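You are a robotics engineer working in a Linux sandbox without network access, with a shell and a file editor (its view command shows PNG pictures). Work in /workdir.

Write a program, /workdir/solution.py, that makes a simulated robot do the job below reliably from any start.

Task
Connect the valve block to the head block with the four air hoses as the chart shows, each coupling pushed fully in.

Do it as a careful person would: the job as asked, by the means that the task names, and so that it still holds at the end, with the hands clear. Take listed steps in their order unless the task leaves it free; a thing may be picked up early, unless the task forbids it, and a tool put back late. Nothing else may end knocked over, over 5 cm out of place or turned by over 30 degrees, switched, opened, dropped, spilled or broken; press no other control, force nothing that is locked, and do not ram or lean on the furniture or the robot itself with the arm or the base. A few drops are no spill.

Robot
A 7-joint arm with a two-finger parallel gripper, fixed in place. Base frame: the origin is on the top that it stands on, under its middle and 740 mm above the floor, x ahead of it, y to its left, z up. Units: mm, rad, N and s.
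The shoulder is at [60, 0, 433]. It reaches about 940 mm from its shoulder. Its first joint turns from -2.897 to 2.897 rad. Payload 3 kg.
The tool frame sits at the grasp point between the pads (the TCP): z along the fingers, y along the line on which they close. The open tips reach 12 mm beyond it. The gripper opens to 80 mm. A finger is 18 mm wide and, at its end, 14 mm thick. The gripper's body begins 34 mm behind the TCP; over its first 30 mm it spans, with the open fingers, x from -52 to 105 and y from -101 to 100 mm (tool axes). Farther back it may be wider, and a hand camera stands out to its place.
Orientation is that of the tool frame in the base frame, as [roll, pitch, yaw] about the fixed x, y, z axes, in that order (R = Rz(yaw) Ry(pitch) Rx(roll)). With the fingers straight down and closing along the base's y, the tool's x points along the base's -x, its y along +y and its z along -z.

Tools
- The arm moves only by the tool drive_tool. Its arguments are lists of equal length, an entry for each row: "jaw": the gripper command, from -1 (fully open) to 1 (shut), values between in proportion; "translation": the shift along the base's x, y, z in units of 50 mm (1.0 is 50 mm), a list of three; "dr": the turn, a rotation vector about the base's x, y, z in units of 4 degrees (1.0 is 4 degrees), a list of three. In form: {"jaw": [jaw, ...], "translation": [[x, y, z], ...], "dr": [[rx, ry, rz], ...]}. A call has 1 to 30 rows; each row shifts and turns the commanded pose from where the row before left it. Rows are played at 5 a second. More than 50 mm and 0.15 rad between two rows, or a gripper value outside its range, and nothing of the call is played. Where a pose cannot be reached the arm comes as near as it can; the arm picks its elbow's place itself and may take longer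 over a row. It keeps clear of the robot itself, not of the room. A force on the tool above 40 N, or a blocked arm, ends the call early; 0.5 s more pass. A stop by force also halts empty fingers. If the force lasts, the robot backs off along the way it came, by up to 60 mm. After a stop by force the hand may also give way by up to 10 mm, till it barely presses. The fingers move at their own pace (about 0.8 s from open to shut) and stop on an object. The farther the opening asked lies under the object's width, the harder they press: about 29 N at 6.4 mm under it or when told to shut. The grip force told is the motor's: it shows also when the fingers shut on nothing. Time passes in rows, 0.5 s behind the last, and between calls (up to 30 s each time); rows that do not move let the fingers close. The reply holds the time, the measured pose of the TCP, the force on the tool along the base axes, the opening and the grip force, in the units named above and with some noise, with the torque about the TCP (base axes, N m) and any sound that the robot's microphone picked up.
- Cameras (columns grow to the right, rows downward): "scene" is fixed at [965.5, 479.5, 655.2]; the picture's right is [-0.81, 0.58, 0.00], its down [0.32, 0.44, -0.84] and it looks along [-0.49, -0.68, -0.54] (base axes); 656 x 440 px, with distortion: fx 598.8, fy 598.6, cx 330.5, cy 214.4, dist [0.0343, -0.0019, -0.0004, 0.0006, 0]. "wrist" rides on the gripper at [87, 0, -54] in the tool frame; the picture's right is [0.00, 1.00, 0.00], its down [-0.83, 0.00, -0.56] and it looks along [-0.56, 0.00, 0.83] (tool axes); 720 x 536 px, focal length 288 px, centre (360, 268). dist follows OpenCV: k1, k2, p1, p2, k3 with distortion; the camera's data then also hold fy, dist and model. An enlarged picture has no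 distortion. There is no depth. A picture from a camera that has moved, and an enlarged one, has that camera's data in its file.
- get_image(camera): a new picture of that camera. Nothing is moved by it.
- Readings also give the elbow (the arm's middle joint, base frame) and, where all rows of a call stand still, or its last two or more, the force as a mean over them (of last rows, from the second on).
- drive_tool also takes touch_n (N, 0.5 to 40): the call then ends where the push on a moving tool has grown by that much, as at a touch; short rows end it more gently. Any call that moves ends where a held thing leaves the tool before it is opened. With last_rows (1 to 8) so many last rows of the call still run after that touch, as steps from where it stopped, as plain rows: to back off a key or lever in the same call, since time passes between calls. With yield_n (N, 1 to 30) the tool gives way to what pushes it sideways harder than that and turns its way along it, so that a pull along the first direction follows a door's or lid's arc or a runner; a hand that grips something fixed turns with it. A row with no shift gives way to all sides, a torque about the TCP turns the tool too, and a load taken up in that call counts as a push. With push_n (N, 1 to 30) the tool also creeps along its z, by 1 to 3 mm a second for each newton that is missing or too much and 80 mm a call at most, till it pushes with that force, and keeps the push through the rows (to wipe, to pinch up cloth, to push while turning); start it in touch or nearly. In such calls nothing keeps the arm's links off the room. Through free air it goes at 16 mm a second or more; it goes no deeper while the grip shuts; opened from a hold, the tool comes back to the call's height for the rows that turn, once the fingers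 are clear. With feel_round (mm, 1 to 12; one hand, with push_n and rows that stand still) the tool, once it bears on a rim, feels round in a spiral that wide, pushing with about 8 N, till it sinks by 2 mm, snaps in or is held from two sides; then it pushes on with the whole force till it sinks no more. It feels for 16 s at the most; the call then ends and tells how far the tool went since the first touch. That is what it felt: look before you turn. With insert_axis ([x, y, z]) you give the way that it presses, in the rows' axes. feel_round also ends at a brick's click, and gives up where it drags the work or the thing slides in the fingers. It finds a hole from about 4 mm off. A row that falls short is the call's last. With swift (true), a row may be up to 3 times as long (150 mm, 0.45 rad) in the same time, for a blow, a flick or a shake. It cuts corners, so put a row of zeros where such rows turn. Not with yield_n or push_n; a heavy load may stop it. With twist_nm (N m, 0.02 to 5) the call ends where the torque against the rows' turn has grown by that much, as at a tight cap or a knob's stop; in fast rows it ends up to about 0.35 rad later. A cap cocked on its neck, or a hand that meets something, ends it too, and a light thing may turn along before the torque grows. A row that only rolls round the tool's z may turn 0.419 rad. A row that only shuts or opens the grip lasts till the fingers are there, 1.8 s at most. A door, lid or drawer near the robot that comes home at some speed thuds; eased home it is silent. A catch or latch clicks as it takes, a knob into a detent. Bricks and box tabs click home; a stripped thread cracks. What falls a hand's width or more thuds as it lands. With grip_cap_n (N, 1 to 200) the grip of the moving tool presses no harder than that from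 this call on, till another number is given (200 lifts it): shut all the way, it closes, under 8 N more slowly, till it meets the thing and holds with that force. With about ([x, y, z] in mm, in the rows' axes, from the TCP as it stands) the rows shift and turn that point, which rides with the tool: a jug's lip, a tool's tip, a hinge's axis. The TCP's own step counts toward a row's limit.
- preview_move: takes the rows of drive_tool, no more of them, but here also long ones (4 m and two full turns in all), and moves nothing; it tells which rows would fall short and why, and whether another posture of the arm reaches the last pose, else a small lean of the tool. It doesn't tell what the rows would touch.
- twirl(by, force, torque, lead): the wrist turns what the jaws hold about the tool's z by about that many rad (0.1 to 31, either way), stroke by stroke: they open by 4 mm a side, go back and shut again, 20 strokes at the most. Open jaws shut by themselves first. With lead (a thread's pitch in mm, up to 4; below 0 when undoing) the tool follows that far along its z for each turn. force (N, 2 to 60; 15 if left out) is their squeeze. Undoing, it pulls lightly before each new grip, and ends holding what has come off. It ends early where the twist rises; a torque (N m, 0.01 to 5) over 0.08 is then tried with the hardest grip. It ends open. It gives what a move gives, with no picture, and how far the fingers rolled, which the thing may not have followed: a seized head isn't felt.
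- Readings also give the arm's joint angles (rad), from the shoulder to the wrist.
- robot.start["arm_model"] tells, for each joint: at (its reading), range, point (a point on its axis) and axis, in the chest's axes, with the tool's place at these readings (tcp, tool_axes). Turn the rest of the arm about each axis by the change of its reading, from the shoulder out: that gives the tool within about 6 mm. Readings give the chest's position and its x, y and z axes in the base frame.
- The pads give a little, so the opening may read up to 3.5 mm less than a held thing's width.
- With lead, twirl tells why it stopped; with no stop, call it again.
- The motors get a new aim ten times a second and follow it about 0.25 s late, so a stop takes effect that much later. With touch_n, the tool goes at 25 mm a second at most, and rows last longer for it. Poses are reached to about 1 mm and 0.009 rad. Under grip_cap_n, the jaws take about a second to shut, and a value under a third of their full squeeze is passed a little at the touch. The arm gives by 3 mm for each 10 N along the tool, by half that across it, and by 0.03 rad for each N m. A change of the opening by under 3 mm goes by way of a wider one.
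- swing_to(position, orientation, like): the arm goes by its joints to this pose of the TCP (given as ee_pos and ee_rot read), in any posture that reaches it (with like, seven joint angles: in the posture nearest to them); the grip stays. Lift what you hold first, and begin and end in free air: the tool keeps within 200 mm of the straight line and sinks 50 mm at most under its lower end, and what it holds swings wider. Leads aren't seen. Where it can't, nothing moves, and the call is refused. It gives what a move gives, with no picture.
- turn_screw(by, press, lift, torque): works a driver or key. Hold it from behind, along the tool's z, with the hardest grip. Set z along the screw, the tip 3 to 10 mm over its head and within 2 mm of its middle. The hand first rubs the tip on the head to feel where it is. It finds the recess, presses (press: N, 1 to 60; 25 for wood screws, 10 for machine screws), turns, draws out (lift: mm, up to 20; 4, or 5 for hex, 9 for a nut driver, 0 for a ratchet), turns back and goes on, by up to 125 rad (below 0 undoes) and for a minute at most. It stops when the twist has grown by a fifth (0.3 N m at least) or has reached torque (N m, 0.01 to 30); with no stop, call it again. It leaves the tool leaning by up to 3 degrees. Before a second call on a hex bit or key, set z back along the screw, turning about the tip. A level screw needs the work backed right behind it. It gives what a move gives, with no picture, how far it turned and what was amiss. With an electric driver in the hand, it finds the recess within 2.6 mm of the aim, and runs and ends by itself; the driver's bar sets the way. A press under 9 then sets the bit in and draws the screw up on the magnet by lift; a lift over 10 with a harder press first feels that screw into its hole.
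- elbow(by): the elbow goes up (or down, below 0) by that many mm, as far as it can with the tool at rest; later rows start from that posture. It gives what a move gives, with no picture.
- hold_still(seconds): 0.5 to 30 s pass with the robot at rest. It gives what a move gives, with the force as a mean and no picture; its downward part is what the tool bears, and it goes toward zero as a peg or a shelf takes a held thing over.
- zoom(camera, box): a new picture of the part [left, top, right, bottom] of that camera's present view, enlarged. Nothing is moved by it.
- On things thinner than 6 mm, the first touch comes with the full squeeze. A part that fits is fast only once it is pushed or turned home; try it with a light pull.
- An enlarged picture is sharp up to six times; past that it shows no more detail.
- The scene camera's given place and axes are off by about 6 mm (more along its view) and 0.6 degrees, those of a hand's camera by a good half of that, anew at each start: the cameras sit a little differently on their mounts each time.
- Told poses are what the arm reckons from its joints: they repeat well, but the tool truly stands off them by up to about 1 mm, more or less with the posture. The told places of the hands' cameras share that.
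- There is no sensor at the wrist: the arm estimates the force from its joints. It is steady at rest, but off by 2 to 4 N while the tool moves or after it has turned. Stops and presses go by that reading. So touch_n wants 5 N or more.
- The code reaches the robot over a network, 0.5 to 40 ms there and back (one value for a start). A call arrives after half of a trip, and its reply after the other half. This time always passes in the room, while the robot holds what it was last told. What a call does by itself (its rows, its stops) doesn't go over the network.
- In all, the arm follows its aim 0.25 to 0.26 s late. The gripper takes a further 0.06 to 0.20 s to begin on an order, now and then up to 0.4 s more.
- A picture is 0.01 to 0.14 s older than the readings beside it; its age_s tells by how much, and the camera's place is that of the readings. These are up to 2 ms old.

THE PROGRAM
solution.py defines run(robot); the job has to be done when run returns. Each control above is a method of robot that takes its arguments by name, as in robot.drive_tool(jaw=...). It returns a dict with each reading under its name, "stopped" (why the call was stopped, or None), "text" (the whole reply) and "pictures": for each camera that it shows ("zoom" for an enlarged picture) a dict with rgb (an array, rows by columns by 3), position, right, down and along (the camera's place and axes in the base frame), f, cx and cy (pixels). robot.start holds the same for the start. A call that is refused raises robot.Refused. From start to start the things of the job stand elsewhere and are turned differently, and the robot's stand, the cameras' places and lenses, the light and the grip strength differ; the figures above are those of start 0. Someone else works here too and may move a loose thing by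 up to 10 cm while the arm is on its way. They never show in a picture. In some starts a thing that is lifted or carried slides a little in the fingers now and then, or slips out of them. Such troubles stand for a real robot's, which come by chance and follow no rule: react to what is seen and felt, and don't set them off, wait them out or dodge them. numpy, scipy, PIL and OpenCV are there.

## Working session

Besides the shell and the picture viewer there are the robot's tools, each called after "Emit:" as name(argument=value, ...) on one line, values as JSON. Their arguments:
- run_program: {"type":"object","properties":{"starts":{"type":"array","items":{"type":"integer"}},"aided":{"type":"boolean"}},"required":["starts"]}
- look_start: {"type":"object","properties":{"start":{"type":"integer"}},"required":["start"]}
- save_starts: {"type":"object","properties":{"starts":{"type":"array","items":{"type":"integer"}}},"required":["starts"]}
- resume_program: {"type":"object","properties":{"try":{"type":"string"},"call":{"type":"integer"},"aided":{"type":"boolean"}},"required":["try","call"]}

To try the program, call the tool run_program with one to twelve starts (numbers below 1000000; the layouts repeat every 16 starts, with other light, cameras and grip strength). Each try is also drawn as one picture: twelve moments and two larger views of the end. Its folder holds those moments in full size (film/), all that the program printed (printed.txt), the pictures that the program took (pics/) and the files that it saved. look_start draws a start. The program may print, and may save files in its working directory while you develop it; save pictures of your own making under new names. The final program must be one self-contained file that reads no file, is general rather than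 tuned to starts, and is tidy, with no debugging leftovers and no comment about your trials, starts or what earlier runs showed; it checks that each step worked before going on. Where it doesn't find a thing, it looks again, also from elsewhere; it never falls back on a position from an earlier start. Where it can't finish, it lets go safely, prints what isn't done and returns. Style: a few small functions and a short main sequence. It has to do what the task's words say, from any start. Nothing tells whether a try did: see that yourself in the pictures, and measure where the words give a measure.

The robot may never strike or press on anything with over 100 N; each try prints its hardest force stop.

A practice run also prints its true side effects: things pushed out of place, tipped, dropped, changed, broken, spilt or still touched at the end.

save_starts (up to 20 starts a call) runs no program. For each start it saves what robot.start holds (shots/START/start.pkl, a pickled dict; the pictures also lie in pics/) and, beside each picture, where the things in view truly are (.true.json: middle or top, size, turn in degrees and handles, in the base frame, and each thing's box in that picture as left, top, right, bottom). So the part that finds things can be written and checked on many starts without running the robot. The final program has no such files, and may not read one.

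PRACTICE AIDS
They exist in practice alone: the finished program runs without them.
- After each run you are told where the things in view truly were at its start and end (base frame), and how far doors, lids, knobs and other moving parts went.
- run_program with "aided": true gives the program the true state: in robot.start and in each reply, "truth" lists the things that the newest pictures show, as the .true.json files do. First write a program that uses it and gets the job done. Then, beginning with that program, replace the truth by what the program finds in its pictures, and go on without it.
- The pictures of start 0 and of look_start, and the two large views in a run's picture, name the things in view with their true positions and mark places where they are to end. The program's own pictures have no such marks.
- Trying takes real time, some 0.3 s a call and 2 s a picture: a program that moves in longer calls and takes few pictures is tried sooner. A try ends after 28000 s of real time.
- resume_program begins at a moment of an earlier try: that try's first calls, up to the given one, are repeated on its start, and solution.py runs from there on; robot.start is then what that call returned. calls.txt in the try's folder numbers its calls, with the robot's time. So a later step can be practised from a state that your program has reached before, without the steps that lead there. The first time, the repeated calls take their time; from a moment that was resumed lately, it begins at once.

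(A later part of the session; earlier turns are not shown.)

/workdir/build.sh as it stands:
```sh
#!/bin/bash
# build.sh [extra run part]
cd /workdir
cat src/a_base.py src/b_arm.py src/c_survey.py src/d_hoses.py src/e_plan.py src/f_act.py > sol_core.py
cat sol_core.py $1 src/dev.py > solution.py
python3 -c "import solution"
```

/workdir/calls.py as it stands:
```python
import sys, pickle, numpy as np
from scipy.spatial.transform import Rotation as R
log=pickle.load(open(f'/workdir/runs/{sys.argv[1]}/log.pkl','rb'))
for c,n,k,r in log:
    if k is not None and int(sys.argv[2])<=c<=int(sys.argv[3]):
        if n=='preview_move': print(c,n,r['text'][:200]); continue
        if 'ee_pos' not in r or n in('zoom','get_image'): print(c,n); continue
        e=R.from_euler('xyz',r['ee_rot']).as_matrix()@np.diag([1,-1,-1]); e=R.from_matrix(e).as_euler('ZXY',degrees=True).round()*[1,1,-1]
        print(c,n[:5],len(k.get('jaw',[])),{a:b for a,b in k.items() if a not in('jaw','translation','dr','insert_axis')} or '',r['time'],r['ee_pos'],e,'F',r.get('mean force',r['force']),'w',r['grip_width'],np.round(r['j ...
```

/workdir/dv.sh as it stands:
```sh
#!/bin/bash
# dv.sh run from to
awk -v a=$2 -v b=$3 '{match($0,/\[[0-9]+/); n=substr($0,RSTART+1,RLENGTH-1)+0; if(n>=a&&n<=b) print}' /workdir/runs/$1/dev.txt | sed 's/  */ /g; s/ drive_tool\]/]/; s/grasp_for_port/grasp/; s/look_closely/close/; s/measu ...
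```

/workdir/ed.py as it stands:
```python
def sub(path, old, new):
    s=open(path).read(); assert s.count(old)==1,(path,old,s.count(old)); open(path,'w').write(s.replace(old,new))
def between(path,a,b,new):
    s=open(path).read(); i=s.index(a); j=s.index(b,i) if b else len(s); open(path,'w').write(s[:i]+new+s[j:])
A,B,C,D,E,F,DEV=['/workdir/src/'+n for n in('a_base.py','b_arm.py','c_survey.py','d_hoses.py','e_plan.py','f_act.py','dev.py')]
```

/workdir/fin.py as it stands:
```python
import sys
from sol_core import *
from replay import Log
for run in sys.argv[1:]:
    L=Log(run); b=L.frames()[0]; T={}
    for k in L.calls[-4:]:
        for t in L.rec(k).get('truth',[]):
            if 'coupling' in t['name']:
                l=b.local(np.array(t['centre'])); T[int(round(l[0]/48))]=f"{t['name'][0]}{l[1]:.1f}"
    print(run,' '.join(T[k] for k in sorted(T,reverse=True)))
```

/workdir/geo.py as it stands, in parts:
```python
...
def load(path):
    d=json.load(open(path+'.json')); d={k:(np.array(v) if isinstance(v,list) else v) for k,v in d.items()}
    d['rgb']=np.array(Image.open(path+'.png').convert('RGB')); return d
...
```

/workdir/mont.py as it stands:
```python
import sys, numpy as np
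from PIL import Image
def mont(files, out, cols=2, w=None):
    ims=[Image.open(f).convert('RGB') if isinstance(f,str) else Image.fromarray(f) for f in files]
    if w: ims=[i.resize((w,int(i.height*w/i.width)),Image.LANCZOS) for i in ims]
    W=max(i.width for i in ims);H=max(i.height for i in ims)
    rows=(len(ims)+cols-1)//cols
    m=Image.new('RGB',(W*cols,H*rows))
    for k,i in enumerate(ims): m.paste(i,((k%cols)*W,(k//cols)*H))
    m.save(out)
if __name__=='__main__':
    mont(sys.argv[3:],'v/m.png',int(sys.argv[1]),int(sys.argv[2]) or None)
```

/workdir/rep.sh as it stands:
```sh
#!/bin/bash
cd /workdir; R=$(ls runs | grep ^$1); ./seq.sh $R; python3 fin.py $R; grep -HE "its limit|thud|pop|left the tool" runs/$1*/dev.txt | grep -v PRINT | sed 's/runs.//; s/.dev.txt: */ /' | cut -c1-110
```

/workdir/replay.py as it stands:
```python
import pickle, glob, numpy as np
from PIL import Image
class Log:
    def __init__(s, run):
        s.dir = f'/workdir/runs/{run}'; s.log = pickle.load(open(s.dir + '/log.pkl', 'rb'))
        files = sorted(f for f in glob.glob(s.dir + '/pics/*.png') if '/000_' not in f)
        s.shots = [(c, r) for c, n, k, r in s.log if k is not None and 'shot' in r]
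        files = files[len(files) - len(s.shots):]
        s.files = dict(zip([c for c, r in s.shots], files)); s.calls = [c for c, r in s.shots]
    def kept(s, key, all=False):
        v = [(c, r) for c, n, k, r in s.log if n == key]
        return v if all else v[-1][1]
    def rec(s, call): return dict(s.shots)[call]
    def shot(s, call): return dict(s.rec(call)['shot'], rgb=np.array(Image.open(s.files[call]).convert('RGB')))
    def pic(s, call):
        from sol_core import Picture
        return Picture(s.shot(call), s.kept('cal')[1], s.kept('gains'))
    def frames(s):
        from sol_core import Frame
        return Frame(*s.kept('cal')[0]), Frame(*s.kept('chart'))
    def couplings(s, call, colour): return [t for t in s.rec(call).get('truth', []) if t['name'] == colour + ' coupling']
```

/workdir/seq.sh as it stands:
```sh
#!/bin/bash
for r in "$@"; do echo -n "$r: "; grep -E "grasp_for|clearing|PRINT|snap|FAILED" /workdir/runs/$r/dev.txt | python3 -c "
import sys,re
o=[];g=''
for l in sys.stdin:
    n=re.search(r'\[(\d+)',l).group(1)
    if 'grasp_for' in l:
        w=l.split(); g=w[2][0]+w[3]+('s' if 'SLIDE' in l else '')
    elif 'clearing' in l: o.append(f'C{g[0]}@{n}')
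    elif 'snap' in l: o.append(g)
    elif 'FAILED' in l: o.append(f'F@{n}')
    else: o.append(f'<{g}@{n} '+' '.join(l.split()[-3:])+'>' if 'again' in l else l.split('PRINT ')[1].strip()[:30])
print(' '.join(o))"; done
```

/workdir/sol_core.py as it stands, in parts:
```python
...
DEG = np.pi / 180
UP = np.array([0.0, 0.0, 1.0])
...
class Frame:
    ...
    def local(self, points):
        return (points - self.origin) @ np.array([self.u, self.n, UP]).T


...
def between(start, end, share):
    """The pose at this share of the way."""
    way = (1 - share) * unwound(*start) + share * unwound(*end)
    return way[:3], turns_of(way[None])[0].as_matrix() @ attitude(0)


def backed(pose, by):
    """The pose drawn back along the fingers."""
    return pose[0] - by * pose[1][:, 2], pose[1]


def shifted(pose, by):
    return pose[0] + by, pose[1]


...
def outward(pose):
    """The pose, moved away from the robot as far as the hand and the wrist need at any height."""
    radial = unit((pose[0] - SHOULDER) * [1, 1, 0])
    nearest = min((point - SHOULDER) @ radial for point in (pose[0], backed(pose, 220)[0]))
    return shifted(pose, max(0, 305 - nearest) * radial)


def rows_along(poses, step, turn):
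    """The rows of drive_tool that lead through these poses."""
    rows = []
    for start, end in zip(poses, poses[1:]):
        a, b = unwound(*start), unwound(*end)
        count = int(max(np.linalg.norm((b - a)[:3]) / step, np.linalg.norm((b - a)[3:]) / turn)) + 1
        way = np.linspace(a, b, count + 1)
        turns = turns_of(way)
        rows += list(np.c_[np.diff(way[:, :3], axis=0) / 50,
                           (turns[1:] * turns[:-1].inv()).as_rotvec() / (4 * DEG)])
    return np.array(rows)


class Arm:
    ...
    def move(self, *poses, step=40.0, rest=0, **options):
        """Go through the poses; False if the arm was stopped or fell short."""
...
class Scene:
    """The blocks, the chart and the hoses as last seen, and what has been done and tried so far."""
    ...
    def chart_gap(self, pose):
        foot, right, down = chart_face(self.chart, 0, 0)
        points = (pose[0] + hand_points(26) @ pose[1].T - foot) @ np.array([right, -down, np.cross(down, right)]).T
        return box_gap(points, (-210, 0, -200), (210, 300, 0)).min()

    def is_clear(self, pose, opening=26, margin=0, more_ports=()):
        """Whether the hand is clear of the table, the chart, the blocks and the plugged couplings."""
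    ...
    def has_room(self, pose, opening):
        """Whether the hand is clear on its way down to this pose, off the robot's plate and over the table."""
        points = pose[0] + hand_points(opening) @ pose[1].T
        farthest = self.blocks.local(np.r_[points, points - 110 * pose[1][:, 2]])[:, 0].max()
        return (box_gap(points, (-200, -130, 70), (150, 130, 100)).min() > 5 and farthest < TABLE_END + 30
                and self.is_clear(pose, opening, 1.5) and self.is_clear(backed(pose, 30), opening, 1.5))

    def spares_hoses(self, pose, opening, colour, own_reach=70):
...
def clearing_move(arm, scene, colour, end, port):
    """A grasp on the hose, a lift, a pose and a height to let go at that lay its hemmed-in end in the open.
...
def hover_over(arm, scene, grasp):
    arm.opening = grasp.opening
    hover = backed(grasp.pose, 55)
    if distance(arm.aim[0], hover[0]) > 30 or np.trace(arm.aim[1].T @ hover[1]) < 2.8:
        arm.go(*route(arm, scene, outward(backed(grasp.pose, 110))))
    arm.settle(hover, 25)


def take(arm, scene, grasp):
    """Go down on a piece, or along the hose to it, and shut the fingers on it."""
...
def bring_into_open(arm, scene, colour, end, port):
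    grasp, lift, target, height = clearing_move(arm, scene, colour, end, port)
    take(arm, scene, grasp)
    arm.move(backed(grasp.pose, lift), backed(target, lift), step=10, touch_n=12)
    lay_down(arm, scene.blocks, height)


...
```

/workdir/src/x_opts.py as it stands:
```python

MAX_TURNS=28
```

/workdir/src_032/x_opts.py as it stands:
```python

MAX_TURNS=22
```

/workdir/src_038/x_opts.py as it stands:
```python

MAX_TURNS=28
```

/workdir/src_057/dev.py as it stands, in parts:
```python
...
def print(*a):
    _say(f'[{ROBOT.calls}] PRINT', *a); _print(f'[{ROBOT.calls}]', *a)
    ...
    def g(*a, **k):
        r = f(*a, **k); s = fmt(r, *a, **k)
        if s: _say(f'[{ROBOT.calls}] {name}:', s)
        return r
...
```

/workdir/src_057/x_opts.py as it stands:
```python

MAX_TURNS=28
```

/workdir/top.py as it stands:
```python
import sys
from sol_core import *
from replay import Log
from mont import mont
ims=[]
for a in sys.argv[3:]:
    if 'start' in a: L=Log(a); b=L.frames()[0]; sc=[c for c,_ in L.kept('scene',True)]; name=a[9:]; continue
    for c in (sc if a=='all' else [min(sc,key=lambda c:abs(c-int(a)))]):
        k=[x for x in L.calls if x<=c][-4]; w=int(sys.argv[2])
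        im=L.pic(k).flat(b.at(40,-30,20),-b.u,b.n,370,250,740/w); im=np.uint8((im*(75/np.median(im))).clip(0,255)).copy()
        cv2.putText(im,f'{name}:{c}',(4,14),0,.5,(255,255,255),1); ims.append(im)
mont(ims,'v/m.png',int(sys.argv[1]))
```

Emit:
run_program(starts=[116,117,118,119,120,121,122,123,124,126,127,205], aided=true)

```text
start 116: the program ran to its end; ended at 674 s after 421 calls; force stops 0; side effects: none; picture: runs/057_start116/film.png
truly, at the start (base frame, mm): red hose middle [510.0, -130.0, 4.0]; red coupling middle [779.0, -115.0, 8.0], turned 93.0 degrees; red coupling middle [241.0, -142.0, 8.0], turned 93.0 degrees; blue hose middle [589.0, -189.0, 4.0]; blue coupling middle [821.0, -162.0, 8.0], turned 96.0 degrees; blue coupling middle [356.0, -214.0, 8.0], turned 96.0 degrees; yellow hose middle [562.0, -86.0, 4.0]; yellow coupling middle [810.0, -78.0, 8.0], turned 92.0 degrees; yellow coupling middle [313.0, -96.0, 8.0], turned 92.0 degrees; green hose middle [459.0, -139.0, 16.0]; green coupling middle [638.0, -39.0, 56.0], turned 130.0 degrees; green coupling middle [255.0, -182.0, 8.0], turned 91.0 degrees; hose chart middle [479.0, -392.0, 133.0], turned 174.0 degrees
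truly, at the end (base frame, mm): red hose middle [504.0, 112.0, 17.0]; red coupling middle [672.0, -3.0, 26.0], turned 0.0 degrees; red coupling middle [336.0, -3.0, 26.0], turned -180.0 degrees; blue hose middle [526.0, 115.0, 20.0]; blue coupling middle [624.0, -3.0, 26.0], turned 0.0 degrees; blue coupling middle [432.0, -3.0, 26.0], turned 180.0 degrees; yellow hose middle [441.0, 108.0, 14.0]; yellow coupling middle [576.0, -3.0, 26.0], turned 0.0 degrees; yellow coupling middle [288.0, -3.0, 26.0], turned 180.0 degrees; green hose middle [452.0, 107.0, 13.0]; green coupling middle [528.0, -3.0, 26.0], turned 0.0 degrees; green coupling middle [384.0, -3.0, 26.0], turned 180.0 degrees; hose chart middle [479.0, -392.0, 133.0], turned 174.0 degrees
[196] Trying again: the hand met something on its way down
[421] All four hoses are connected.

start 117: the program ran to its end; ended at 717 s after 453 calls; force stops 0; side effects: none; picture: runs/057_start117/film.png
truly, at the start (base frame, mm): red hose middle [604.0, -78.0, 4.0]; red coupling middle [872.0, -63.0, 8.0], turned 93.0 degrees; red coupling middle [335.0, -91.0, 8.0], turned 93.0 degrees; blue hose middle [536.0, -174.0, 4.0]; blue coupling middle [769.0, -193.0, 8.0], turned 85.0 degrees; blue coupling middle [303.0, -153.0, 8.0], turned 85.0 degrees; yellow hose middle [454.0, 100.0, 4.0]; yellow coupling middle [699.0, 60.0, 8.0], turned 85.0 degrees; yellow coupling middle [219.0, 176.0, 8.0], turned 63.0 degrees; green hose middle [414.0, -134.0, 4.0]; green coupling middle [628.0, -142.0, 8.0], turned 87.0 degrees; green coupling middle [200.0, -122.0, 8.0], turned 87.0 degrees
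truly, at the end (base frame, mm): red hose middle [510.0, 160.0, 12.0]; red coupling middle [672.0, 47.0, 26.0], turned 0.0 degrees; red coupling middle [336.0, 47.0, 26.0], turned -180.0 degrees; blue hose middle [530.0, 166.0, 21.0]; blue coupling middle [624.0, 47.0, 26.0], turned 180.0 degrees; blue coupling middle [432.0, 47.0, 26.0], turned 0.0 degrees; yellow hose middle [434.0, 159.0, 12.0]; yellow coupling middle [576.0, 47.0, 26.0], turned 0.0 degrees; yellow coupling middle [288.0, 47.0, 26.0], turned 180.0 degrees; green hose middle [456.0, 158.0, 16.0]; green coupling middle [528.0, 47.0, 26.0], turned 0.0 degrees; green coupling middle [384.0, 47.0, 26.0], turned -180.0 degrees; hose chart middle [410.0, -316.0, 133.0], turned 180.0 degrees
[222] Trying again: the hand met something on its way down
[453] All four hoses are connected.

start 118: the program ran to its end; ended at 814 s after 470 calls; force stops 0; side effects: none; picture: runs/057_start118/film.png
truly, at the start (base frame, mm): red hose middle [485.0, -174.0, 4.0]; red coupling middle [754.0, -171.0, 8.0], turned 90.0 degrees; red coupling middle [216.0, -174.0, 8.0], turned 90.0 degrees; blue hose middle [431.0, -254.0, 6.0]; blue coupling middle [660.0, -303.0, 8.0], turned 77.0 degrees; blue coupling middle [200.0, -216.0, 8.0], turned 83.0 degrees; yellow hose middle [581.0, -275.0, 4.0]; yellow coupling middle [830.0, -270.0, 8.0], turned 90.0 degrees; yellow coupling middle [332.0, -282.0, 8.0], turned 91.0 degrees; green hose middle [511.0, -219.0, 4.0]; green coupling middle [725.0, -225.0, 8.0], turned 88.0 degrees; green coupling middle [297.0, -210.0, 8.0], turned 88.0 degrees; hose chart middle [493.0, -418.0, 133.0], turned -179.0 degrees; pack of hose clips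 middle [85.0, -500.0, 20.0], turned 174.0 degrees; pack of ferrules middle [-25.0, -480.0, 20.0], turned 163.0 degrees
truly, at the end (base frame, mm): red hose middle [509.0, 60.0, 11.0]; red coupling middle [672.0, -53.0, 26.0], turned 0.0 degrees; red coupling middle [336.0, -53.0, 26.0], turned -180.0 degrees; blue hose middle [526.0, 64.0, 16.0]; blue coupling middle [624.0, -53.0, 26.0], turned 0.0 degrees; blue coupling middle [432.0, -53.0, 26.0], turned -179.0 degrees; yellow hose middle [430.0, 61.0, 21.0]; yellow coupling middle [576.0, -53.0, 26.0], turned -180.0 degrees; yellow coupling middle [288.0, -53.0, 26.0], turned 0.0 degrees; green hose middle [457.0, 58.0, 14.0]; green coupling middle [528.0, -53.0, 26.0], turned -1.0 degrees; green coupling middle [384.0, -53.0, 26.0], turned -179.0 degrees; hose chart middle [493.0, -418.0, 133.0], turned -179.0 degrees
[262] Trying again: the fingers did not get hold
[470] All four hoses are connected.

start 119: the program ran to its end; ended at 565 s after 367 calls; force stops 0; side effects: none; picture: runs/057_start119/film.png
truly, at the start (base frame, mm): red hose middle [551.0, -154.0, 4.0]; red coupling middle [819.0, -178.0, 8.0], turned 87.0 degrees; red coupling middle [283.0, -129.0, 8.0], turned 90.0 degrees; blue hose middle [518.0, -223.0, 4.0]; blue coupling middle [750.0, -195.0, 8.0], turned 97.0 degrees; blue coupling middle [285.0, -250.0, 8.0], turned 97.0 degrees; yellow hose middle [534.0, 32.0, 4.0]; yellow coupling middle [781.0, 1.0, 8.0], turned 83.0 degrees; yellow coupling middle [287.0, 62.0, 8.0], turned 83.0 degrees; green hose middle [444.0, -149.0, 6.0]; green coupling middle [233.0, -170.0, 8.0], turned 88.0 degrees; pack of hose clips middle [85.0, -450.0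, 20.0], turned 174.0 degrees; hose chart middle [525.0, -390.0, 133.0], turned -175.0 degrees; pack of ferrules middle [-25.0, -430.0, 20.0], turned 163.0 degrees
truly, at the end (base frame, mm): red hose middle [506.0, 113.0, 16.0]; red coupling middle [672.0, -3.0, 26.0], turned 1.0 degrees; red coupling middle [336.0, -3.0, 26.0], turned -180.0 degrees; blue hose middle [525.0, 115.0, 20.0]; blue coupling middle [624.0, -3.0, 26.0], turned 0.0 degrees; blue coupling middle [432.0, -3.0, 26.0], turned -179.0 degrees; yellow hose middle [434.0, 109.0, 11.0]; yellow coupling middle [576.0, -3.0, 26.0], turned 0.0 degrees; yellow coupling middle [288.0, -3.0, 26.0], turned 180.0 degrees; green hose middle [458.0, 108.0, 14.0]; green coupling middle [528.0, -3.0, 26.0], turned 0.0 degrees; green coupling middle [384.0, -3.0, 26.0], turned -179.0 degrees; hose chart middle [525.0, -390.0, 133.0], turned -175.0 degrees
[367] All four hoses are connected.

start 120: the program ran to its end; ended at 877 s after 508 calls; force stops 0; side effects: none; picture: runs/057_start120/film.png
truly, at the start (base frame, mm): red hose middle [567.0, -1.0, 4.0]; red coupling middle [817.0, -67.0, 8.0], turned 58.0 degrees; red coupling middle [306.0, -35.0, 8.0], turned 107.0 degrees; blue hose middle [582.0, -250.0, 7.0]; blue coupling middle [815.0, -235.0, 8.0], turned 91.0 degrees; blue coupling middle [348.0, -271.0, 8.0], turned 94.0 degrees; yellow hose middle [467.0, -151.0, 4.0]; yellow coupling middle [716.0, -150.0, 8.0], turned 90.0 degrees; yellow coupling middle [218.0, -153.0, 8.0], turned 90.0 degrees; green hose middle [602.0, -255.0, 4.0]; green coupling middle [814.0, -282.0, 8.0], turned 88.0 degrees; green coupling middle [394.0, -209.0, 8.0], turned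 79.0 degrees; hose chart middle [519.0, -407.0, 133.0], turned -177.0 degrees
truly, at the end (base frame, mm): red hose middle [506.0, 60.0, 11.0]; red coupling middle [672.0, -53.0, 26.0], turned 0.0 degrees; red coupling middle [336.0, -53.0, 26.0], turned 180.0 degrees; blue hose middle [524.0, 64.0, 15.0]; blue coupling middle [624.0, -53.0, 26.0], turned -1.0 degrees; blue coupling middle [432.0, -53.0, 26.0], turned -180.0 degrees; yellow hose middle [439.0, 58.0, 13.0]; yellow coupling middle [576.0, -53.0, 26.0], turned 0.0 degrees; yellow coupling middle [288.0, -53.0, 26.0], turned 180.0 degrees; green hose middle [457.0, 58.0, 19.0]; green coupling middle [528.0, -53.0, 26.0], turned 0.0 degrees; green coupling middle [384.0, -53.0, 26.0], turned -180.0 degrees; hose chart middle [518.0, -408.0, 133.0], turned -177.0 degrees
[157] Trying again: stopped in row 10: the held thing left the tool; the commanded pose is now the measured one
[508] All four hoses are connected.

start 121: the program ran to its end; ended at 749 s after 483 calls; force stops 0; side effects: none; picture: runs/057_start121/film.png
truly, at the start (base frame, mm): red hose middle [425.0, 188.0, 4.0]; red coupling middle [600.0, 393.0, 8.0], turned 139.0 degrees; blue hose middle [638.0, 177.0, 4.0]; blue coupling middle [825.0, 318.0, 8.0], turned 127.0 degrees; blue coupling middle [451.0, 37.0, 8.0], turned 127.0 degrees; yellow hose middle [382.0, 349.0, 4.0]; yellow coupling middle [557.0, 526.0, 8.0], turned 135.0 degrees; green hose middle [381.0, 100.0, 6.0]; green coupling middle [555.0, 222.0, 8.0], turned 130.0 degrees
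truly, at the end (base frame, mm): red hose middle [283.0, 368.0, 13.0]; red coupling middle [477.0, 402.0, 26.0], turned 45.0 degrees; red coupling middle [240.0, 165.0, 26.0], turned -135.0 degrees; blue hose middle [294.0, 387.0, 22.0]; blue coupling middle [443.0, 369.0, 26.0], turned -135.0 degrees; blue coupling middle [308.0, 233.0, 26.0], turned 45.0 degrees; yellow hose middle [230.0, 313.0, 12.0]; yellow coupling middle [409.0, 335.0, 26.0], turned 46.0 degrees; yellow coupling middle [206.0, 131.0, 26.0], turned -135.0 degrees; green hose middle [247.0, 329.0, 18.0]; green coupling middle [375.0, 301.0, 26.0], turned 45.0 degrees; green coupling middle [274.0, 199.0, 26.0], turned -135.0 degrees; hose chart middle [642.0, 7.0, 133.0], turned -136.0 degrees
[483] All four hoses are connected.

start 122: the program ran to its end; ended at 750 s after 446 calls; force stops 0; side effects: none; picture: runs/057_start122/film.png
truly, at the start (base frame, mm): red hose middle [476.0, -198.0, 4.0]; red coupling middle [745.0, -197.0, 8.0], turned 90.0 degrees; red coupling middle [207.0, -196.0, 8.0], turned 90.0 degrees; blue hose middle [485.0, -274.0, 4.0]; blue coupling middle [719.0, -282.0, 8.0], turned 88.0 degrees; blue coupling middle [252.0, -263.0, 8.0], turned 88.0 degrees; yellow hose middle [526.0, -153.0, 4.0]; yellow coupling middle [775.0, -147.0, 8.0], turned 91.0 degrees; yellow coupling middle [277.0, -159.0, 8.0], turned 91.0 degrees; green hose middle [468.0, -231.0, 4.0]; green coupling middle [682.0, -229.0, 8.0], turned 90.0 degrees; green coupling middle [254.0, -229.0, 8.0], turned 90.0 degrees; hose chart middle [408.0, -403.0, 133.0], turned -178.0 degrees; pack of hose clips middle [85.0, -500.0, 20.0], turned 174.0 degrees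; pack of ferrules middle [-25.0, -480.0, 20.0], turned 163.0 degrees
truly, at the end (base frame, mm): red hose middle [508.0, 61.0, 12.0]; red coupling middle [672.0, -53.0, 26.0], turned 0.0 degrees; red coupling middle [336.0, -53.0, 26.0], turned -180.0 degrees; blue hose middle [530.0, 64.0, 21.0]; blue coupling middle [624.0, -53.0, 26.0], turned 180.0 degrees; blue coupling middle [432.0, -53.0, 26.0], turned 0.0 degrees; yellow hose middle [439.0, 58.0, 11.0]; yellow coupling middle [576.0, -53.0, 26.0], turned 0.0 degrees; yellow coupling middle [288.0, -53.0, 26.0], turned -180.0 degrees; green hose middle [457.0, 58.0, 17.0]; green coupling middle [528.0, -53.0, 26.0], turned 0.0 degrees; green coupling middle [384.0, -53.0, 26.0], turned -180.0 degrees; hose chart middle [408.0, -403.0, 133.0], turned -178.0 degrees
[446] All four hoses are connected.

start 123: the program ran to its end; ended at 693 s after 424 calls; force stops 0; side effects: none; picture: runs/057_start123/film.png
truly, at the start (base frame, mm): red hose middle [564.0, -156.0, 4.0]; red coupling middle [833.0, -132.0, 8.0], turned 97.0 degrees; red coupling middle [296.0, -174.0, 8.0], turned 96.0 degrees; blue hose middle [439.0, -232.0, 5.0]; blue coupling middle [667.0, -283.0, 8.0], turned 75.0 degrees; blue coupling middle [210.0, -180.0, 8.0], turned 75.0 degrees; yellow hose middle [526.0, -38.0, 4.0]; yellow coupling middle [773.0, -64.0, 8.0], turned 84.0 degrees; yellow coupling middle [278.0, -12.0, 8.0], turned 84.0 degrees; green hose middle [586.0, -269.0, 4.0]; green coupling middle [794.0, -219.0, 8.0], turned 102.0 degrees; green coupling middle [377.0, -316.0, 8.0], turned 103.0 degrees; hose chart middle [520.0, -457.0, 133.0], turned 177.0 degrees
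truly, at the end (base frame, mm): red hose middle [508.0, 62.0, 12.0]; red coupling middle [672.0, -53.0, 26.0], turned 0.0 degrees; red coupling middle [336.0, -53.0, 26.0], turned -180.0 degrees; blue hose middle [541.0, 62.0, 16.0]; blue coupling middle [624.0, -53.0, 26.0], turned -1.0 degrees; blue coupling middle [432.0, -53.0, 26.0], turned -180.0 degrees; yellow hose middle [434.0, 59.0, 12.0]; yellow coupling middle [576.0, -53.0, 26.0], turned 0.0 degrees; yellow coupling middle [288.0, -53.0, 26.0], turned 180.0 degrees; green hose middle [456.0, 58.0, 18.0]; green coupling middle [528.0, -53.0, 26.0], turned 0.0 degrees; green coupling middle [384.0, -53.0, 26.0], turned -180.0 degrees; hose chart middle [520.0, -457.0, 133.0], turned 177.0 degrees
[329] Trying again: stopped in row 9: the held thing left the tool; the commanded pose is now the measured one
[424] All four hoses are connected.

start 124: the program ran to its end; ended at 611 s after 389 calls; force stops 0; side effects: none; picture: runs/057_start124/film.png
truly, at the start (base frame, mm): red hose middle [542.0, -138.0, 6.0]; red coupling middle [810.0, -144.0, 8.0], turned 86.0 degrees; red coupling middle [273.0, -134.0, 8.0], turned 87.0 degrees; blue hose middle [412.0, -210.0, 4.0]; blue coupling middle [646.0, -207.0, 8.0], turned 90.0 degrees; blue coupling middle [178.0, -210.0, 8.0], turned 90.0 degrees; yellow hose middle [589.0, -136.0, 4.0]; yellow coupling middle [834.0, -180.0, 8.0], turned 83.0 degrees; yellow coupling middle [342.0, -104.0, 8.0], turned 88.0 degrees; green hose middle [501.0, -172.0, 4.0]; green coupling middle [715.0, -176.0, 8.0], turned 87.0 degrees; green coupling middle [287.0, -166.0, 8.0], turned 89.0 degrees; hose chart middle [536.0,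 -365.0, 133.0], turned -172.0 degrees; pack of hose clips middle [85.0, -450.0, 20.0], turned 174.0 degrees; pack of ferrules middle [-25.0, -430.0, 20.0], turned 163.0 degrees
truly, at the end (base frame, mm): red hose middle [512.0, 109.0, 10.0]; red coupling middle [672.0, -3.0, 26.0], turned 0.0 degrees; red coupling middle [336.0, -3.0, 26.0], turned 180.0 degrees; blue hose middle [524.0, 115.0, 18.0]; blue coupling middle [624.0, -3.0, 26.0], turned -1.0 degrees; blue coupling middle [432.0, -3.0, 26.0], turned -179.0 degrees; yellow hose middle [439.0, 108.0, 13.0]; yellow coupling middle [576.0, -3.0, 26.0], turned 0.0 degrees; yellow coupling middle [288.0, -3.0, 26.0], turned 180.0 degrees; green hose middle [457.0, 108.0, 16.0]; green coupling middle [528.0, -3.0, 26.0], turned -1.0 degrees; green coupling middle [384.0, -3.0, 26.0], turned -179.0 degrees; hose chart middle [536.0, -365.0, 133.0], turned -172.0 degrees
[389] All four hoses are connected.

start 126: the program ran to its end; ended at 802 s after 489 calls; force stops 0; side effects: none; picture: runs/057_start126/film.png
truly, at the start (base frame, mm): red hose middle [463.0, -137.0, 6.0]; red coupling middle [724.0, -192.0, 8.0], turned -110.0 degrees; red coupling middle [196.0, -128.0, 9.0], turned -87.0 degrees; blue hose middle [438.0, -285.0, 4.0]; blue coupling middle [672.0, -289.0, 8.0], turned 89.0 degrees; blue coupling middle [204.0, -279.0, 8.0], turned 89.0 degrees; yellow hose middle [555.0, -156.0, 4.0]; yellow coupling middle [803.0, -147.0, 8.0], turned 91.0 degrees; yellow coupling middle [308.0, -145.0, 8.0], turned 79.0 degrees; green hose middle [479.0, -230.0, 4.0]; green coupling middle [693.0, -223.0, 8.0], turned 91.0 degrees; green coupling middle [265.0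, -232.0, 8.0], turned 91.0 degrees
truly, at the end (base frame, mm): red hose middle [499.0, 62.0, 14.0]; red coupling middle [672.0, -53.0, 26.0], turned -180.0 degrees; red coupling middle [336.0, -53.0, 26.0], turned 0.0 degrees; blue hose middle [525.0, 65.0, 21.0]; blue coupling middle [624.0, -53.0, 26.0], turned 0.0 degrees; blue coupling middle [432.0, -53.0, 26.0], turned -180.0 degrees; yellow hose middle [438.0, 59.0, 14.0]; yellow coupling middle [576.0, -53.0, 26.0], turned 0.0 degrees; yellow coupling middle [288.0, -53.0, 26.0], turned 180.0 degrees; green hose middle [456.0, 58.0, 18.0]; green coupling middle [528.0, -53.0, 26.0], turned 0.0 degrees; green coupling middle [384.0, -53.0, 26.0], turned -180.0 degrees; hose chart middle [515.0, -438.0, 133.0], turned -174.0 degrees
[47] Trying again: there is no room to take the red hose
[70] Trying again: there is no room to take the red hose
[96] Trying again: there is no room to take the red hose
[120] Trying again: there is no room to take the red hose
[489] All four hoses are connected.

start 127: the program ran to its end; ended at 764 s after 471 calls; force stops 0; side effects: none; picture: runs/057_start127/film.png
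truly, at the start (base frame, mm): red hose middle [466.0, 175.0, 6.0]; red coupling middle [657.0, 363.0, 8.0], turned 130.0 degrees; red coupling middle [274.0, -10.0, 12.0], turned 137.0 degrees; blue hose middle [486.0, 75.0, 4.0]; blue coupling middle [646.0, 245.0, 8.0], turned 137.0 degrees; blue coupling middle [324.0, -94.0, 8.0], turned 137.0 degrees; yellow hose middle [376.0, 171.0, 4.0]; yellow coupling middle [566.0, 333.0, 8.0], turned 131.0 degrees; yellow coupling middle [188.0, 9.0, 8.0], turned 131.0 degrees; green hose middle [380.0, 71.0, 8.0]; green coupling middle [574.0, 142.0, 9.0], turned 88.0 degrees; green coupling middle [207.0, -52.0, 9.0], turned 120.0 degrees; hose chart middle [591.0, -21.0, 133.0], turned -138.0 degrees
truly, at the end (base frame, mm): red hose middle [308.0, 365.0, 11.0]; red coupling middle [477.0, 403.0, 26.0], turned 44.0 degrees; red coupling middle [240.0, 165.0, 26.0], turned -135.0 degrees; blue hose middle [292.0, 384.0, 15.0]; blue coupling middle [443.0, 368.0, 26.0], turned 45.0 degrees; blue coupling middle [308.0, 233.0, 26.0], turned -135.0 degrees; yellow hose middle [230.0, 313.0, 14.0]; yellow coupling middle [409.0, 335.0, 26.0], turned -134.0 degrees; yellow coupling middle [206.0, 131.0, 26.0], turned 45.0 degrees; green hose middle [279.0, 317.0, 18.0]; green coupling middle [274.0, 199.0, 26.0], turned 45.0 degrees; green coupling middle [375.0, 300.0, 26.0], turned 47.0 degrees; hose chart middle [591.0, -21.0, 133.0], turned -138.0 degrees
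[54] Trying again: the hand met something on its way down
[471] All four hoses are connected.

start 205: the program ran to its end; ended at 687 s after 452 calls; force stops 0; side effects: none; picture: runs/057_start205/film.png
truly, at the start (base frame, mm): red hose middle [490.0, -168.0, 4.0]; red coupling middle [758.0, -160.0, 8.0], turned 94.0 degrees; red coupling middle [223.0, -146.0, 8.0], turned 80.0 degrees; blue hose middle [355.0, -258.0, 4.0]; blue coupling middle [589.0, -265.0, 8.0], turned 88.0 degrees; blue coupling middle [121.0, -249.0, 8.0], turned 88.0 degrees; yellow hose middle [495.0, -18.0, 4.0]; yellow coupling middle [743.0, -30.0, 8.0], turned 87.0 degrees; yellow coupling middle [246.0, -6.0, 8.0], turned 87.0 degrees; green hose middle [304.0, -197.0, 4.0]; green coupling middle [517.0, -218.0, 8.0], turned 84.0 degrees; green coupling middle [91.0, -173.0, 8.0], turned 85.0 degrees
truly, at the end (base frame, mm): red hose middle [404.0, 62.0, 13.0]; red coupling middle [572.0, -53.0, 26.0], turned 1.0 degrees; red coupling middle [236.0, -53.0, 26.0], turned 179.0 degrees; blue hose middle [426.0, 65.0, 18.0]; blue coupling middle [524.0, -53.0, 26.0], turned 0.0 degrees; blue coupling middle [332.0, -53.0, 26.0], turned -180.0 degrees; yellow hose middle [335.0, 59.0, 13.0]; yellow coupling middle [476.0, -53.0, 26.0], turned 0.0 degrees; yellow coupling middle [188.0, -52.0, 26.0], turned 179.0 degrees; green hose middle [358.0, 58.0, 18.0]; green coupling middle [428.0, -53.0, 26.0], turned 0.0 degrees; green coupling middle [284.0, -53.0, 26.0], turned -180.0 degrees; hose chart middle [423.0, -418.0, 133.0], turned -179.0 degrees
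[452] All four hoses are connected.
```

```bash
cd /workdir && ./rep.sh 057
```

```text
057_start116: g3 g5 Cy@120 y7 <y2s@196 its way down> y2s r6 r0s b4 b1 All four hoses are connected.
057_start117: y7 y2 r6 r0 Cg@216 <g5@222 its way down> Cg@244 g5 g3 Cb@349 b4 b1 All four hoses are connected.
057_start118: r6 r0s g5s g3 b4 <b1s@262 not get hold> Cb@277 b1 Cy@345 Cy@367 y7 y2 All four hoses are connected.
057_start119: y7 y2 g5 g3s r6 r0 b4 b1 All four hoses are connected.
057_start120: Cr@38 r6 r0 <y7@157 the measured one> Cy@172 Cy@200 y7 y2 Cb@304 b4 F@404 b1s g5 g3 All four hoses are connected.
057_start121: Cy@49 y7 y2 Cg@163 r6 r0 g5 g3 Cb@352 Cb@379 b4 b1 All four hoses are connected.
057_start122: y7 y2s r6 r0s g5 g3 Cb@289 Cb@319 b4 Cb@382 b1 All four hoses are connected.
057_start123: y7 y2 r6s r0 b4 b1 Cg@293 <g5@329 the measured one> g5 g3 All four hoses are connected.
057_start124: r6s Cr@84 r0 y7 y2s g5 g3 b4 b1 All four hoses are connected.
057_start126: <r6@47 the red hose> <r6@70 the red hose> <r6@96 the red hose> <r6@120 the red hose> r0s Cr@178 r6 y7 y2s g5 g3 b4 b1 All four hoses are connected.
057_start127: Cy@48 <y7@54 its way down> Cy@69 Cy@91 y7 y2 r6 r0 Cg@290 g3 g5 b4 b1 All four hoses are connected.
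057_start205: y7 y2 Cr@154 r6 r0 Cg@259 g5 g3 b4 b1 All four hoses are connected.
057_start116 r33.0 b33.0 y32.9 g32.9 b32.9 g32.9 r32.9 y32.9
057_start117 r32.6 b32.6 y32.5 g32.5 b32.4 g32.4 r32.3 y32.3
057_start118 r33.4 b33.4 y33.4 g33.4 b33.4 g33.5 r33.5 y33.5
057_start119 r34.0 b34.0 y34.0 g34.0 b34.0 g34.0 r34.0 y34.0
057_start120 r33.4 b33.5 y33.6 g33.7 b33.9 g34.0 r34.1 y34.2
057_start121 r33.6 b34.4 y34.4 g34.5 b33.9 g33.9 r34.0 y34.0
057_start122 r34.3 b34.2 y34.2 g34.2 b34.1 g34.0 r34.0 y34.0
057_start123 r34.3 b34.3 y34.3 g34.3 b34.4 g34.4 r34.5 y34.5
057_start124 r33.5 b33.6 y33.6 g33.7 b33.7 g33.8 r33.8 y33.9
057_start126 r34.9 b34.9 y34.9 g34.9 b34.9 g34.9 r34.9 y34.9
057_start127 r34.3 b33.6 y34.3 g33.5 b33.5 g33.4 r33.4 y33.3
057_start205 r33.3 b33.3 y33.3 g33.3 b33.3 g33.3 r33.3 y34.3
057_start120 [157 drive_tool] stopped in row 10: the held thing left the tool
057_start123 [329 drive_tool] stopped in row 9: the held thing left the tool
```

```bash
cd /workdir && python3 - <<'EOF'
import pickle,glob
for run in sorted(glob.glob('runs/057*')+glob.glob('runs/053*')+glob.glob('runs/042*')):
    log=pickle.load(open(run+'/log.pkl','rb')); last=None; o=[]
    for c,n,k,r in log:
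        if k is not None and r.get('truth') and n in('get_image','zoom'):
            for t in r['truth']:
                if 'chart' in t['name']:
                    v=(t['centre'],t['yaw'])
                    if v!=last: o.append((c,v))
                    last=v
    if len(o)>1: print(run,o)
EOF
./dv.sh 057_start205 85 112
```

```text
runs/053_start105 [(3, ([642.0, 7.0, 133.0], -136.0)), (480, ([642.0, 8.0, 133.0], -137.0))]
runs/057_start120 [(5, ([519.0, -407.0, 133.0], -177.0)), (323, ([518.0, -408.0, 133.0], -177.0))]
[86] least_lean: 7 41
 [89] heard: snap; stopped in row 22: touch
 [90] stopped in row 5: touch
[98] gap_at: y7 0.75
[110] over: r -158,-59,9 h168 p4, 379,-73,9 h6 p4 | y 215,113,8 h345 p-0 | g 136,-131,8 h354 p0, -292,-87,9 h174 p4 | b 208,-178,9 h0 p4, -262,-163,9 h177 p4 chart [40. -236.]
[111] grasp: yellow 2 [5. 6.1] -0.0 open 27
```

```bash
cd /workdir && ./dv.sh 057_start120 300 332 220; python3 calls.py 057_start120 305 318 | grep -v preview; ./dv.sh 053_start105 455 490 220;  python3 top.py 4 400 057_start120 303 330 053_start105 459 489
```

```text
[303] over: r | y | g -85,-123,10 h168 p0, 334,-195,10 h357 p0 | b 337,-157,8 h3 p-0, -129,-179,10 h189 p-0 chart [35. -226.]
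[303] grasp: blue 4 none
[304] clearing_move: [-81. -171. 13.] lift 50 to [-220. -199. 13.]
[326] over: r | y | g -88,-116,10 h168 p0, 331,-197,9 h354 p0 | b -271,-200,10 h180 p0, 188,-132,10 h15 p0 chart [32. -228.]
[327] grasp: blue 4 [5. 3.6] 0.0 open 27
306 drive 30  536.6 [406.5, -251.9, 126.3] [62.  0.  0.] F [-5.5, -2.0, 3.3] w 36.8 
307 drive 2  537.8 [399.4, -258.0, 123.0] [55.  0.  0.] F [-4.7, -2.1, 2.5] w 36.8 
308 drive 4  539.1 [399.3, -258.0, 68.2] [55.  0.  0.] F [-5.4, -3.4, 1.9] w 36.8 
309 drive 10 {'touch_n': 12} 541.8 [399.3, -257.8, 12.7] [55.  0.  0.] F [0.0, 2.1, 1.3] w 36.8 
310 drive 1  543.4 [399.4, -257.5, 12.5] [56. -0. -0.] F [0.88, 1.18, 0.13] w 5.3 
311 drive 20 {'touch_n': 12} 551.6 [260.5, -286.4, 63.1] [ 1.  0. -0.] F [-0.9, -0.7, 0.6] w 5.3 
312 drive 8 {'touch_n': 8} 554.0 [260.0, -286.0, 16.4] [ 0.  0. -0.] F [0.4, -1.5, -1.0] w 5.3 
313 drive 1  555.1 [260.0, -286.0, 16.3] [ 0.  0. -0.] F [0.16, -1.5, -1.02] w 27.4 
314 drive 2 {'touch_n': 15} 558.6 [259.8, -286.0, 90.4] [ 0.  0. -0.] F [-0.1, 0.9, -0.4] w 27.4 
315 drive 1  559.7 [259.9, -286.0, 90.3] [ 0.  0. -0.] F [-0.22, 1.33, -0.22] w 80.0 
316 drive 7  563.0 [260.1, -287.6, 289.6] [ 0. -0. -0.] F [-0.1, 1.4, 0.2] w 80.0 
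317 swing 0 {'position': [626.8739802597263, 23.062995272301322, 330.0], 'like': [0.04066209394501916, 0.3, 0.0, 2.1, 0.0, 1.0, -1.5322982170237642], 'orientation': [3.141592653589793, -0.43633231299858255, -1.5686323426210098]} 567.6 [626.4, 22.0, 329.7] [-90.   0.  25.] F [6.5, 2.0, -2.0] w 80.0 
318 drive 2  569.2 [626.8, 24.4, 330.6] [-90.   0.  25.] F [6.8, 3.3, -2.4] w 80.0 
[460] clearing_move: [67. -194. 13.] lift 130 to [70. -188. 13.]
[483] over: r | y | g | b -196,-262,9 h195 p4, 259,-146,11 h9 p4 chart [35. -270.]
[483] grasp: blue 4 none
[490] clearing_move: [37. -196. 13.] lift 115 to [33. -187. 13.]
```

```bash
cd /workdir && cat > t_chart.py <<'EOF'
import sys,glob,os
from sol_core import *
from replay import Log
for run in sorted(sum([glob.glob(f'runs/{a}*') for a in sys.argv[1:]],[])):
    L=Log(os.path.basename(run)); sc=Scene(*L.frames()); last=None; o=[]
    for c,n,k,r in L.log:
        if k is None or 'ee_pos' not in r: continue
        pose=(np.array(r['ee_pos']),Rotation.from_euler('xyz',r['ee_rot']).as_matrix())
        if n=='drive_tool' and last:
            p,R=last; g=[]
            for t,d in zip(k['translation'],k['dr']):
                for _ in range(2):
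                    p=p+25*np.array(t); R=Rotation.from_rotvec(np.array(d)*2*DEG).as_matrix()@R
                    if sc.chart.local(p)[1]<200: g.append(sc.chart_gap((p,R)))
            if g and min(g)<12: o.append(f'{c}:{min(g):.0f}')
        last=pose
    print(run[5:],*o)
EOF
python3 t_chart.py 057 053_start105 042; python3 calls.py 053_start105 461 474 | grep -v preview | cut -c1-130
```

```text
042_start102 174:8 175:9 303:8 304:8 305:10
042_start103 355:12
042_start104 227:10 228:10 229:3
042_start105 381:11 382:11
042_start106 233:12 275:11 306:12 345:11 346:11 384:9 385:9 386:10 387:12 414:9 415:9 416:11 478:12 503:11 504:11
042_start107
042_start108 306:8 307:9 308:12
042_start110 428:9 429:8
042_start111 347:8 348:8 349:10 370:10 371:9 372:11 438:8 439:8 440:12
042_start112 326:7 327:7 328:10
042_start115 322:10 323:10 359:6 362:10
042_start173
053_start105 434:9 435:9 436:9 494:9 495:10 496:12 513:10 514:9 515:9 516:8 519:11 520:6 521:6 522:7
057_start116
057_start117 315:10 316:10
057_start118 282:11 283:11 350:11 351:11 374:2 375:10 376:10 377:11
057_start119
057_start120 271:12 309:10 310:10 311:0 380:8 381:8 382:11
057_start121
057_start122 217:11 218:11 256:9 257:9 295:9 296:10 297:10 298:12 325:9 326:9 327:11
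057_start123
057_start124 279:11 280:12
057_start126 456:8 457:7 458:10
057_start127 396:-1 397:2 398:11 399:11 402:8 403:8 404:8 405:8 407:6
057_start205
462 drive 10  706.4 [551.6, 156.1, 122.9] [-94.   0.  -0.] F [-0.2, 0.2, -4.1] w 24.6 
463 drive 4  707.7 [551.9, 155.9, 68.8] [-94.   0.  -0.] F [0.4, -1.8, -1.0] w 24.6 
464 drive 2  708.6 [550.7, 155.9, 67.5] [-94.  -0.  -0.] F [0.6, -1.8, -2.0] w 24.6 
465 drive 2  709.5 [551.9, 155.9, 68.7] [-94.   0.  -0.] F [0.1, -2.3, -2.6] w 24.6 
466 drive 10 {'touch_n': 12} 712.2 [550.3, 156.7, 14.4] [-94.   0.  -0.] F [0.9, 2.2, -0.8] w 24.6 
467 drive 1  713.1 [550.3, 156.7, 14.4] [-94.   0.  -0.] F [0.79, 2.08, -0.92] w 5.4 
468 drive 20 {'touch_n': 12} 720.0 [547.9, 161.9, 144.0] [-135.   -0.   -0.] F [0.9, -1.3, -0.7] w 5.3 
469 drive 22 {'touch_n': 8} 725.5 [548.3, 161.6, 16.4] [-135.   -0.   -0.] F [-0.7, 1.5, 1.4] w 5.3 
470 drive 1  726.6 [548.3, 161.6, 16.4] [-135.   -0.   -0.] F [-0.83, 1.6, 1.28] w 27.4 
471 drive 2 {'touch_n': 15} 730.1 [547.5, 161.7, 90.7] [-135.   -0.   -0.] F [2.6, -2.0, -1.7] w 27.4 
472 drive 1  731.4 [547.4, 161.7, 90.6] [-135.   -0.   -0.] F [2.44, -1.97, -1.64] w 80.0 
473 drive 4  732.7 [548.1, 162.0, 170.0] [-135.   -0.   -0.] F [-0.7, -2.4, -2.5] w 80.0 
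474 swing 0 {'position': [438.63892735345206, 427.45962613781296, 330.0], 'like': [0.8458884568401781, 0.3, 0.0, 2.1, 0.0, 1.0, -1
```

```bash
cd /workdir && ./dv.sh 057_start127 392 408 200; python3 calls.py 057_start127 396 399 | cut -c1-90; ./dv.sh 057_start118 366 380 200;  python3 calls.py 057_start118 373 375| cut -c1-90; python3 calls.py 042_start104 228 229| cut -c1-90; python3 calls.py 042_start115 358 360| cut -c1-90
```

```text
[393] over: r | y | g | b -269,-211,8 h198 p0, 186,-124,9 h357 p4 chart [-23. -250.]
[394] grasp: blue 4 [0. 5.9] -0.0 open 34
[400] close: -267,-211,9 h199 p-0 err [0.2 0.8 0.6] -0 tilt 90
[401] grasp: blue 4 [-0. 5.5] 0.4 open 34
396 drive 18  646.9 [346.5, -104.7, 122.4] [-136.   -0.    1.] F [0.1, -1.1, 1.9] w 33.5 
397 drive 4  648.2 [324.6, -96.2, 67.3] [-135.   -0.    1.] F [2.0, -1.3, 1.6] w 33.5 
398 drive 2  649.2 [324.5, -97.4, 68.8] [-135.    0.   -0.] F [2.2, -1.4, 0.2] w 33.5 
399 drive 2  650.1 [323.2, -96.4, 68.9] [-135.    0.   -0.] F [2.6, -2.0, 0.2] w 33.5 
[366] over: r | y 372,-134,8 h357 p0, -117,-208,8 h201 p-0 | g | b chart [13. -236.]
[366] grasp: yellow 7 none
[367] clearing_move: [-71. -189. 13.] lift 50 to [-230. -188. 13.]
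373 drive 1  651.4 [408.6, -275.2, 13.1] [64.  0. -0.] F [-1.07, 0.74, 0.23] w 5.3 
374 drive 22 {'touch_n': 12} 660.3 [248.8, -273.9, 63.0] [ 0.  0. -0.] F [1.2, -0.9, -4.0]
375 drive 8 {'touch_n': 8} 662.7 [248.6, -274.5, 16.1] [ 0.  0. -0.] F [-0.5, 0.1, 1.3] w 
228 drive 1  373.5 [436.0, -255.4, 13.0] [56. -0.  0.] F [0.87, 0.21, 3.2] w 5.5 
229 drive 26 {'touch_n': 12} 383.7 [257.3, -282.3, 73.2] [ 0.  0. -0.] F [-1.2, -1.1, -2.7
358 drive 14  566.6 [324.5, 152.8, 123.8] [-132.   -0.    0.] F [-1.6, 2.2, -2.4] w 26.6 
359 drive 4  568.0 [318.6, 149.8, 69.1] [-132.   -0.    0.] F [-1.5, 1.2, 0.8] w 26.6 
360 zoom
```

```bash
cd /workdir && python3 - <<'EOF'
from ed import *
sub(B,'''def rows_along(''','''def overhead(pose):
    """The pose from which the hand comes down to this one."""
    return outward(backed(pose, 110))


def rows_along(''')
sub(F,'outward(backed(grasp.pose, 110))','overhead(grasp.pose)')
sub(E,'''                and self.is_clear(pose, opening, 1.5) and self.is_clear(backed(pose, 30), opening, 1.5))
''','''                and all(self.is_clear(backed(pose, by), opening, 1.5) for by in (0, 30))
                and self.chart_gap(overhead(pose)) > 8)
''')
sub(F,'''    grasp, lift, target, height = clearing_move(arm, scene, colour, end, port)
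    take(arm, scene, grasp)
    arm.move(backed(grasp.pose, lift), backed(target, lift), step=10, touch_n=12)
''','''    """Take a hose behind its hemmed-in end, lift it clear of the others and the chart, and lay it elsewhere."""
    grasp, lift, target, height = clearing_move(arm, scene, colour, end, port)
    way = [between(grasp.pose, target, share) for share in np.linspace(0, 1, 15)]
    while any(scene.chart_gap(shifted(pose, lift * UP)) < 10 for pose in way):
        lift += 10
    take(arm, scene, grasp)
    arm.move(shifted(grasp.pose, lift * UP), shifted(target, lift * UP), step=10, touch_n=12)
''')
EOF
./build.sh src/x_opts.py; awk 'length>120' sol_core.py; ./dv.sh 057_start126 36 50 240; python3 top.py 3 480 057_start126 46 130 177
```

```text
[38] over: r 244,-106,8 h342 p0, -288,-43,9 h183 p4 | y 323,-60,8 h3 p-0, -171,-58,9 h168 p4 | g 212,-136,9 h3 p4, -216,-147,9 h180 p4 | b 192,-203,9 h357 p-4, -276,-193,9 h177 p4 chart [25. -258.]
[39] grasp: red 6 [2.4 8.6] 13.8 open 34
[44] close: -284,-40,9 h182 p4 err [0.4 -0.4 0.2] -1 tilt 94
[47] grasp: red 6 none
[47] PRINT Trying again: there is no room to take the red hose
```

View /workdir/v/m.png

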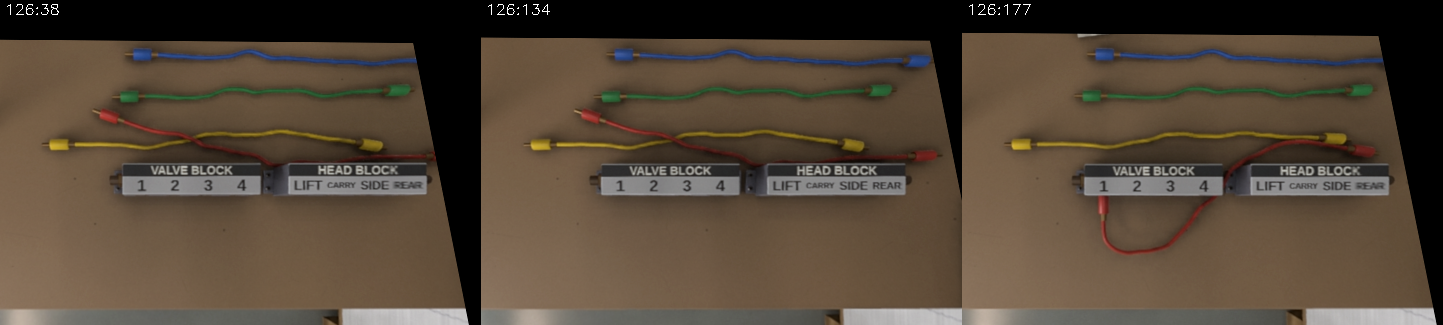

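```bash
cd /workdir && ./build.sh && cp sol_core.py solution.py && python3 -c "import solution" && grep -n "truth\|pickle\|open(" solution.py; python3 -m pyflakes solution.py 2>&1 | head; wc -l solution.py; ls runs | sed 's/.*start//' | sort -n | uniq | tail -5 | tr '\n' ' '; rm -rf src_058; cp -r src src_058
```

```text
830:    def is_open(place):
1015:def bring_into_open(arm, scene, colour, end, port):
1083:        return bring_into_open(arm, scene, colour, far_end(hose.line, start), ports[0])
1094:            return bring_into_open(arm, scene, colour, sleeve.middle, port)
python3.13: No module named pyflakes
1143 solution.py
141 157 173 189 205 
```

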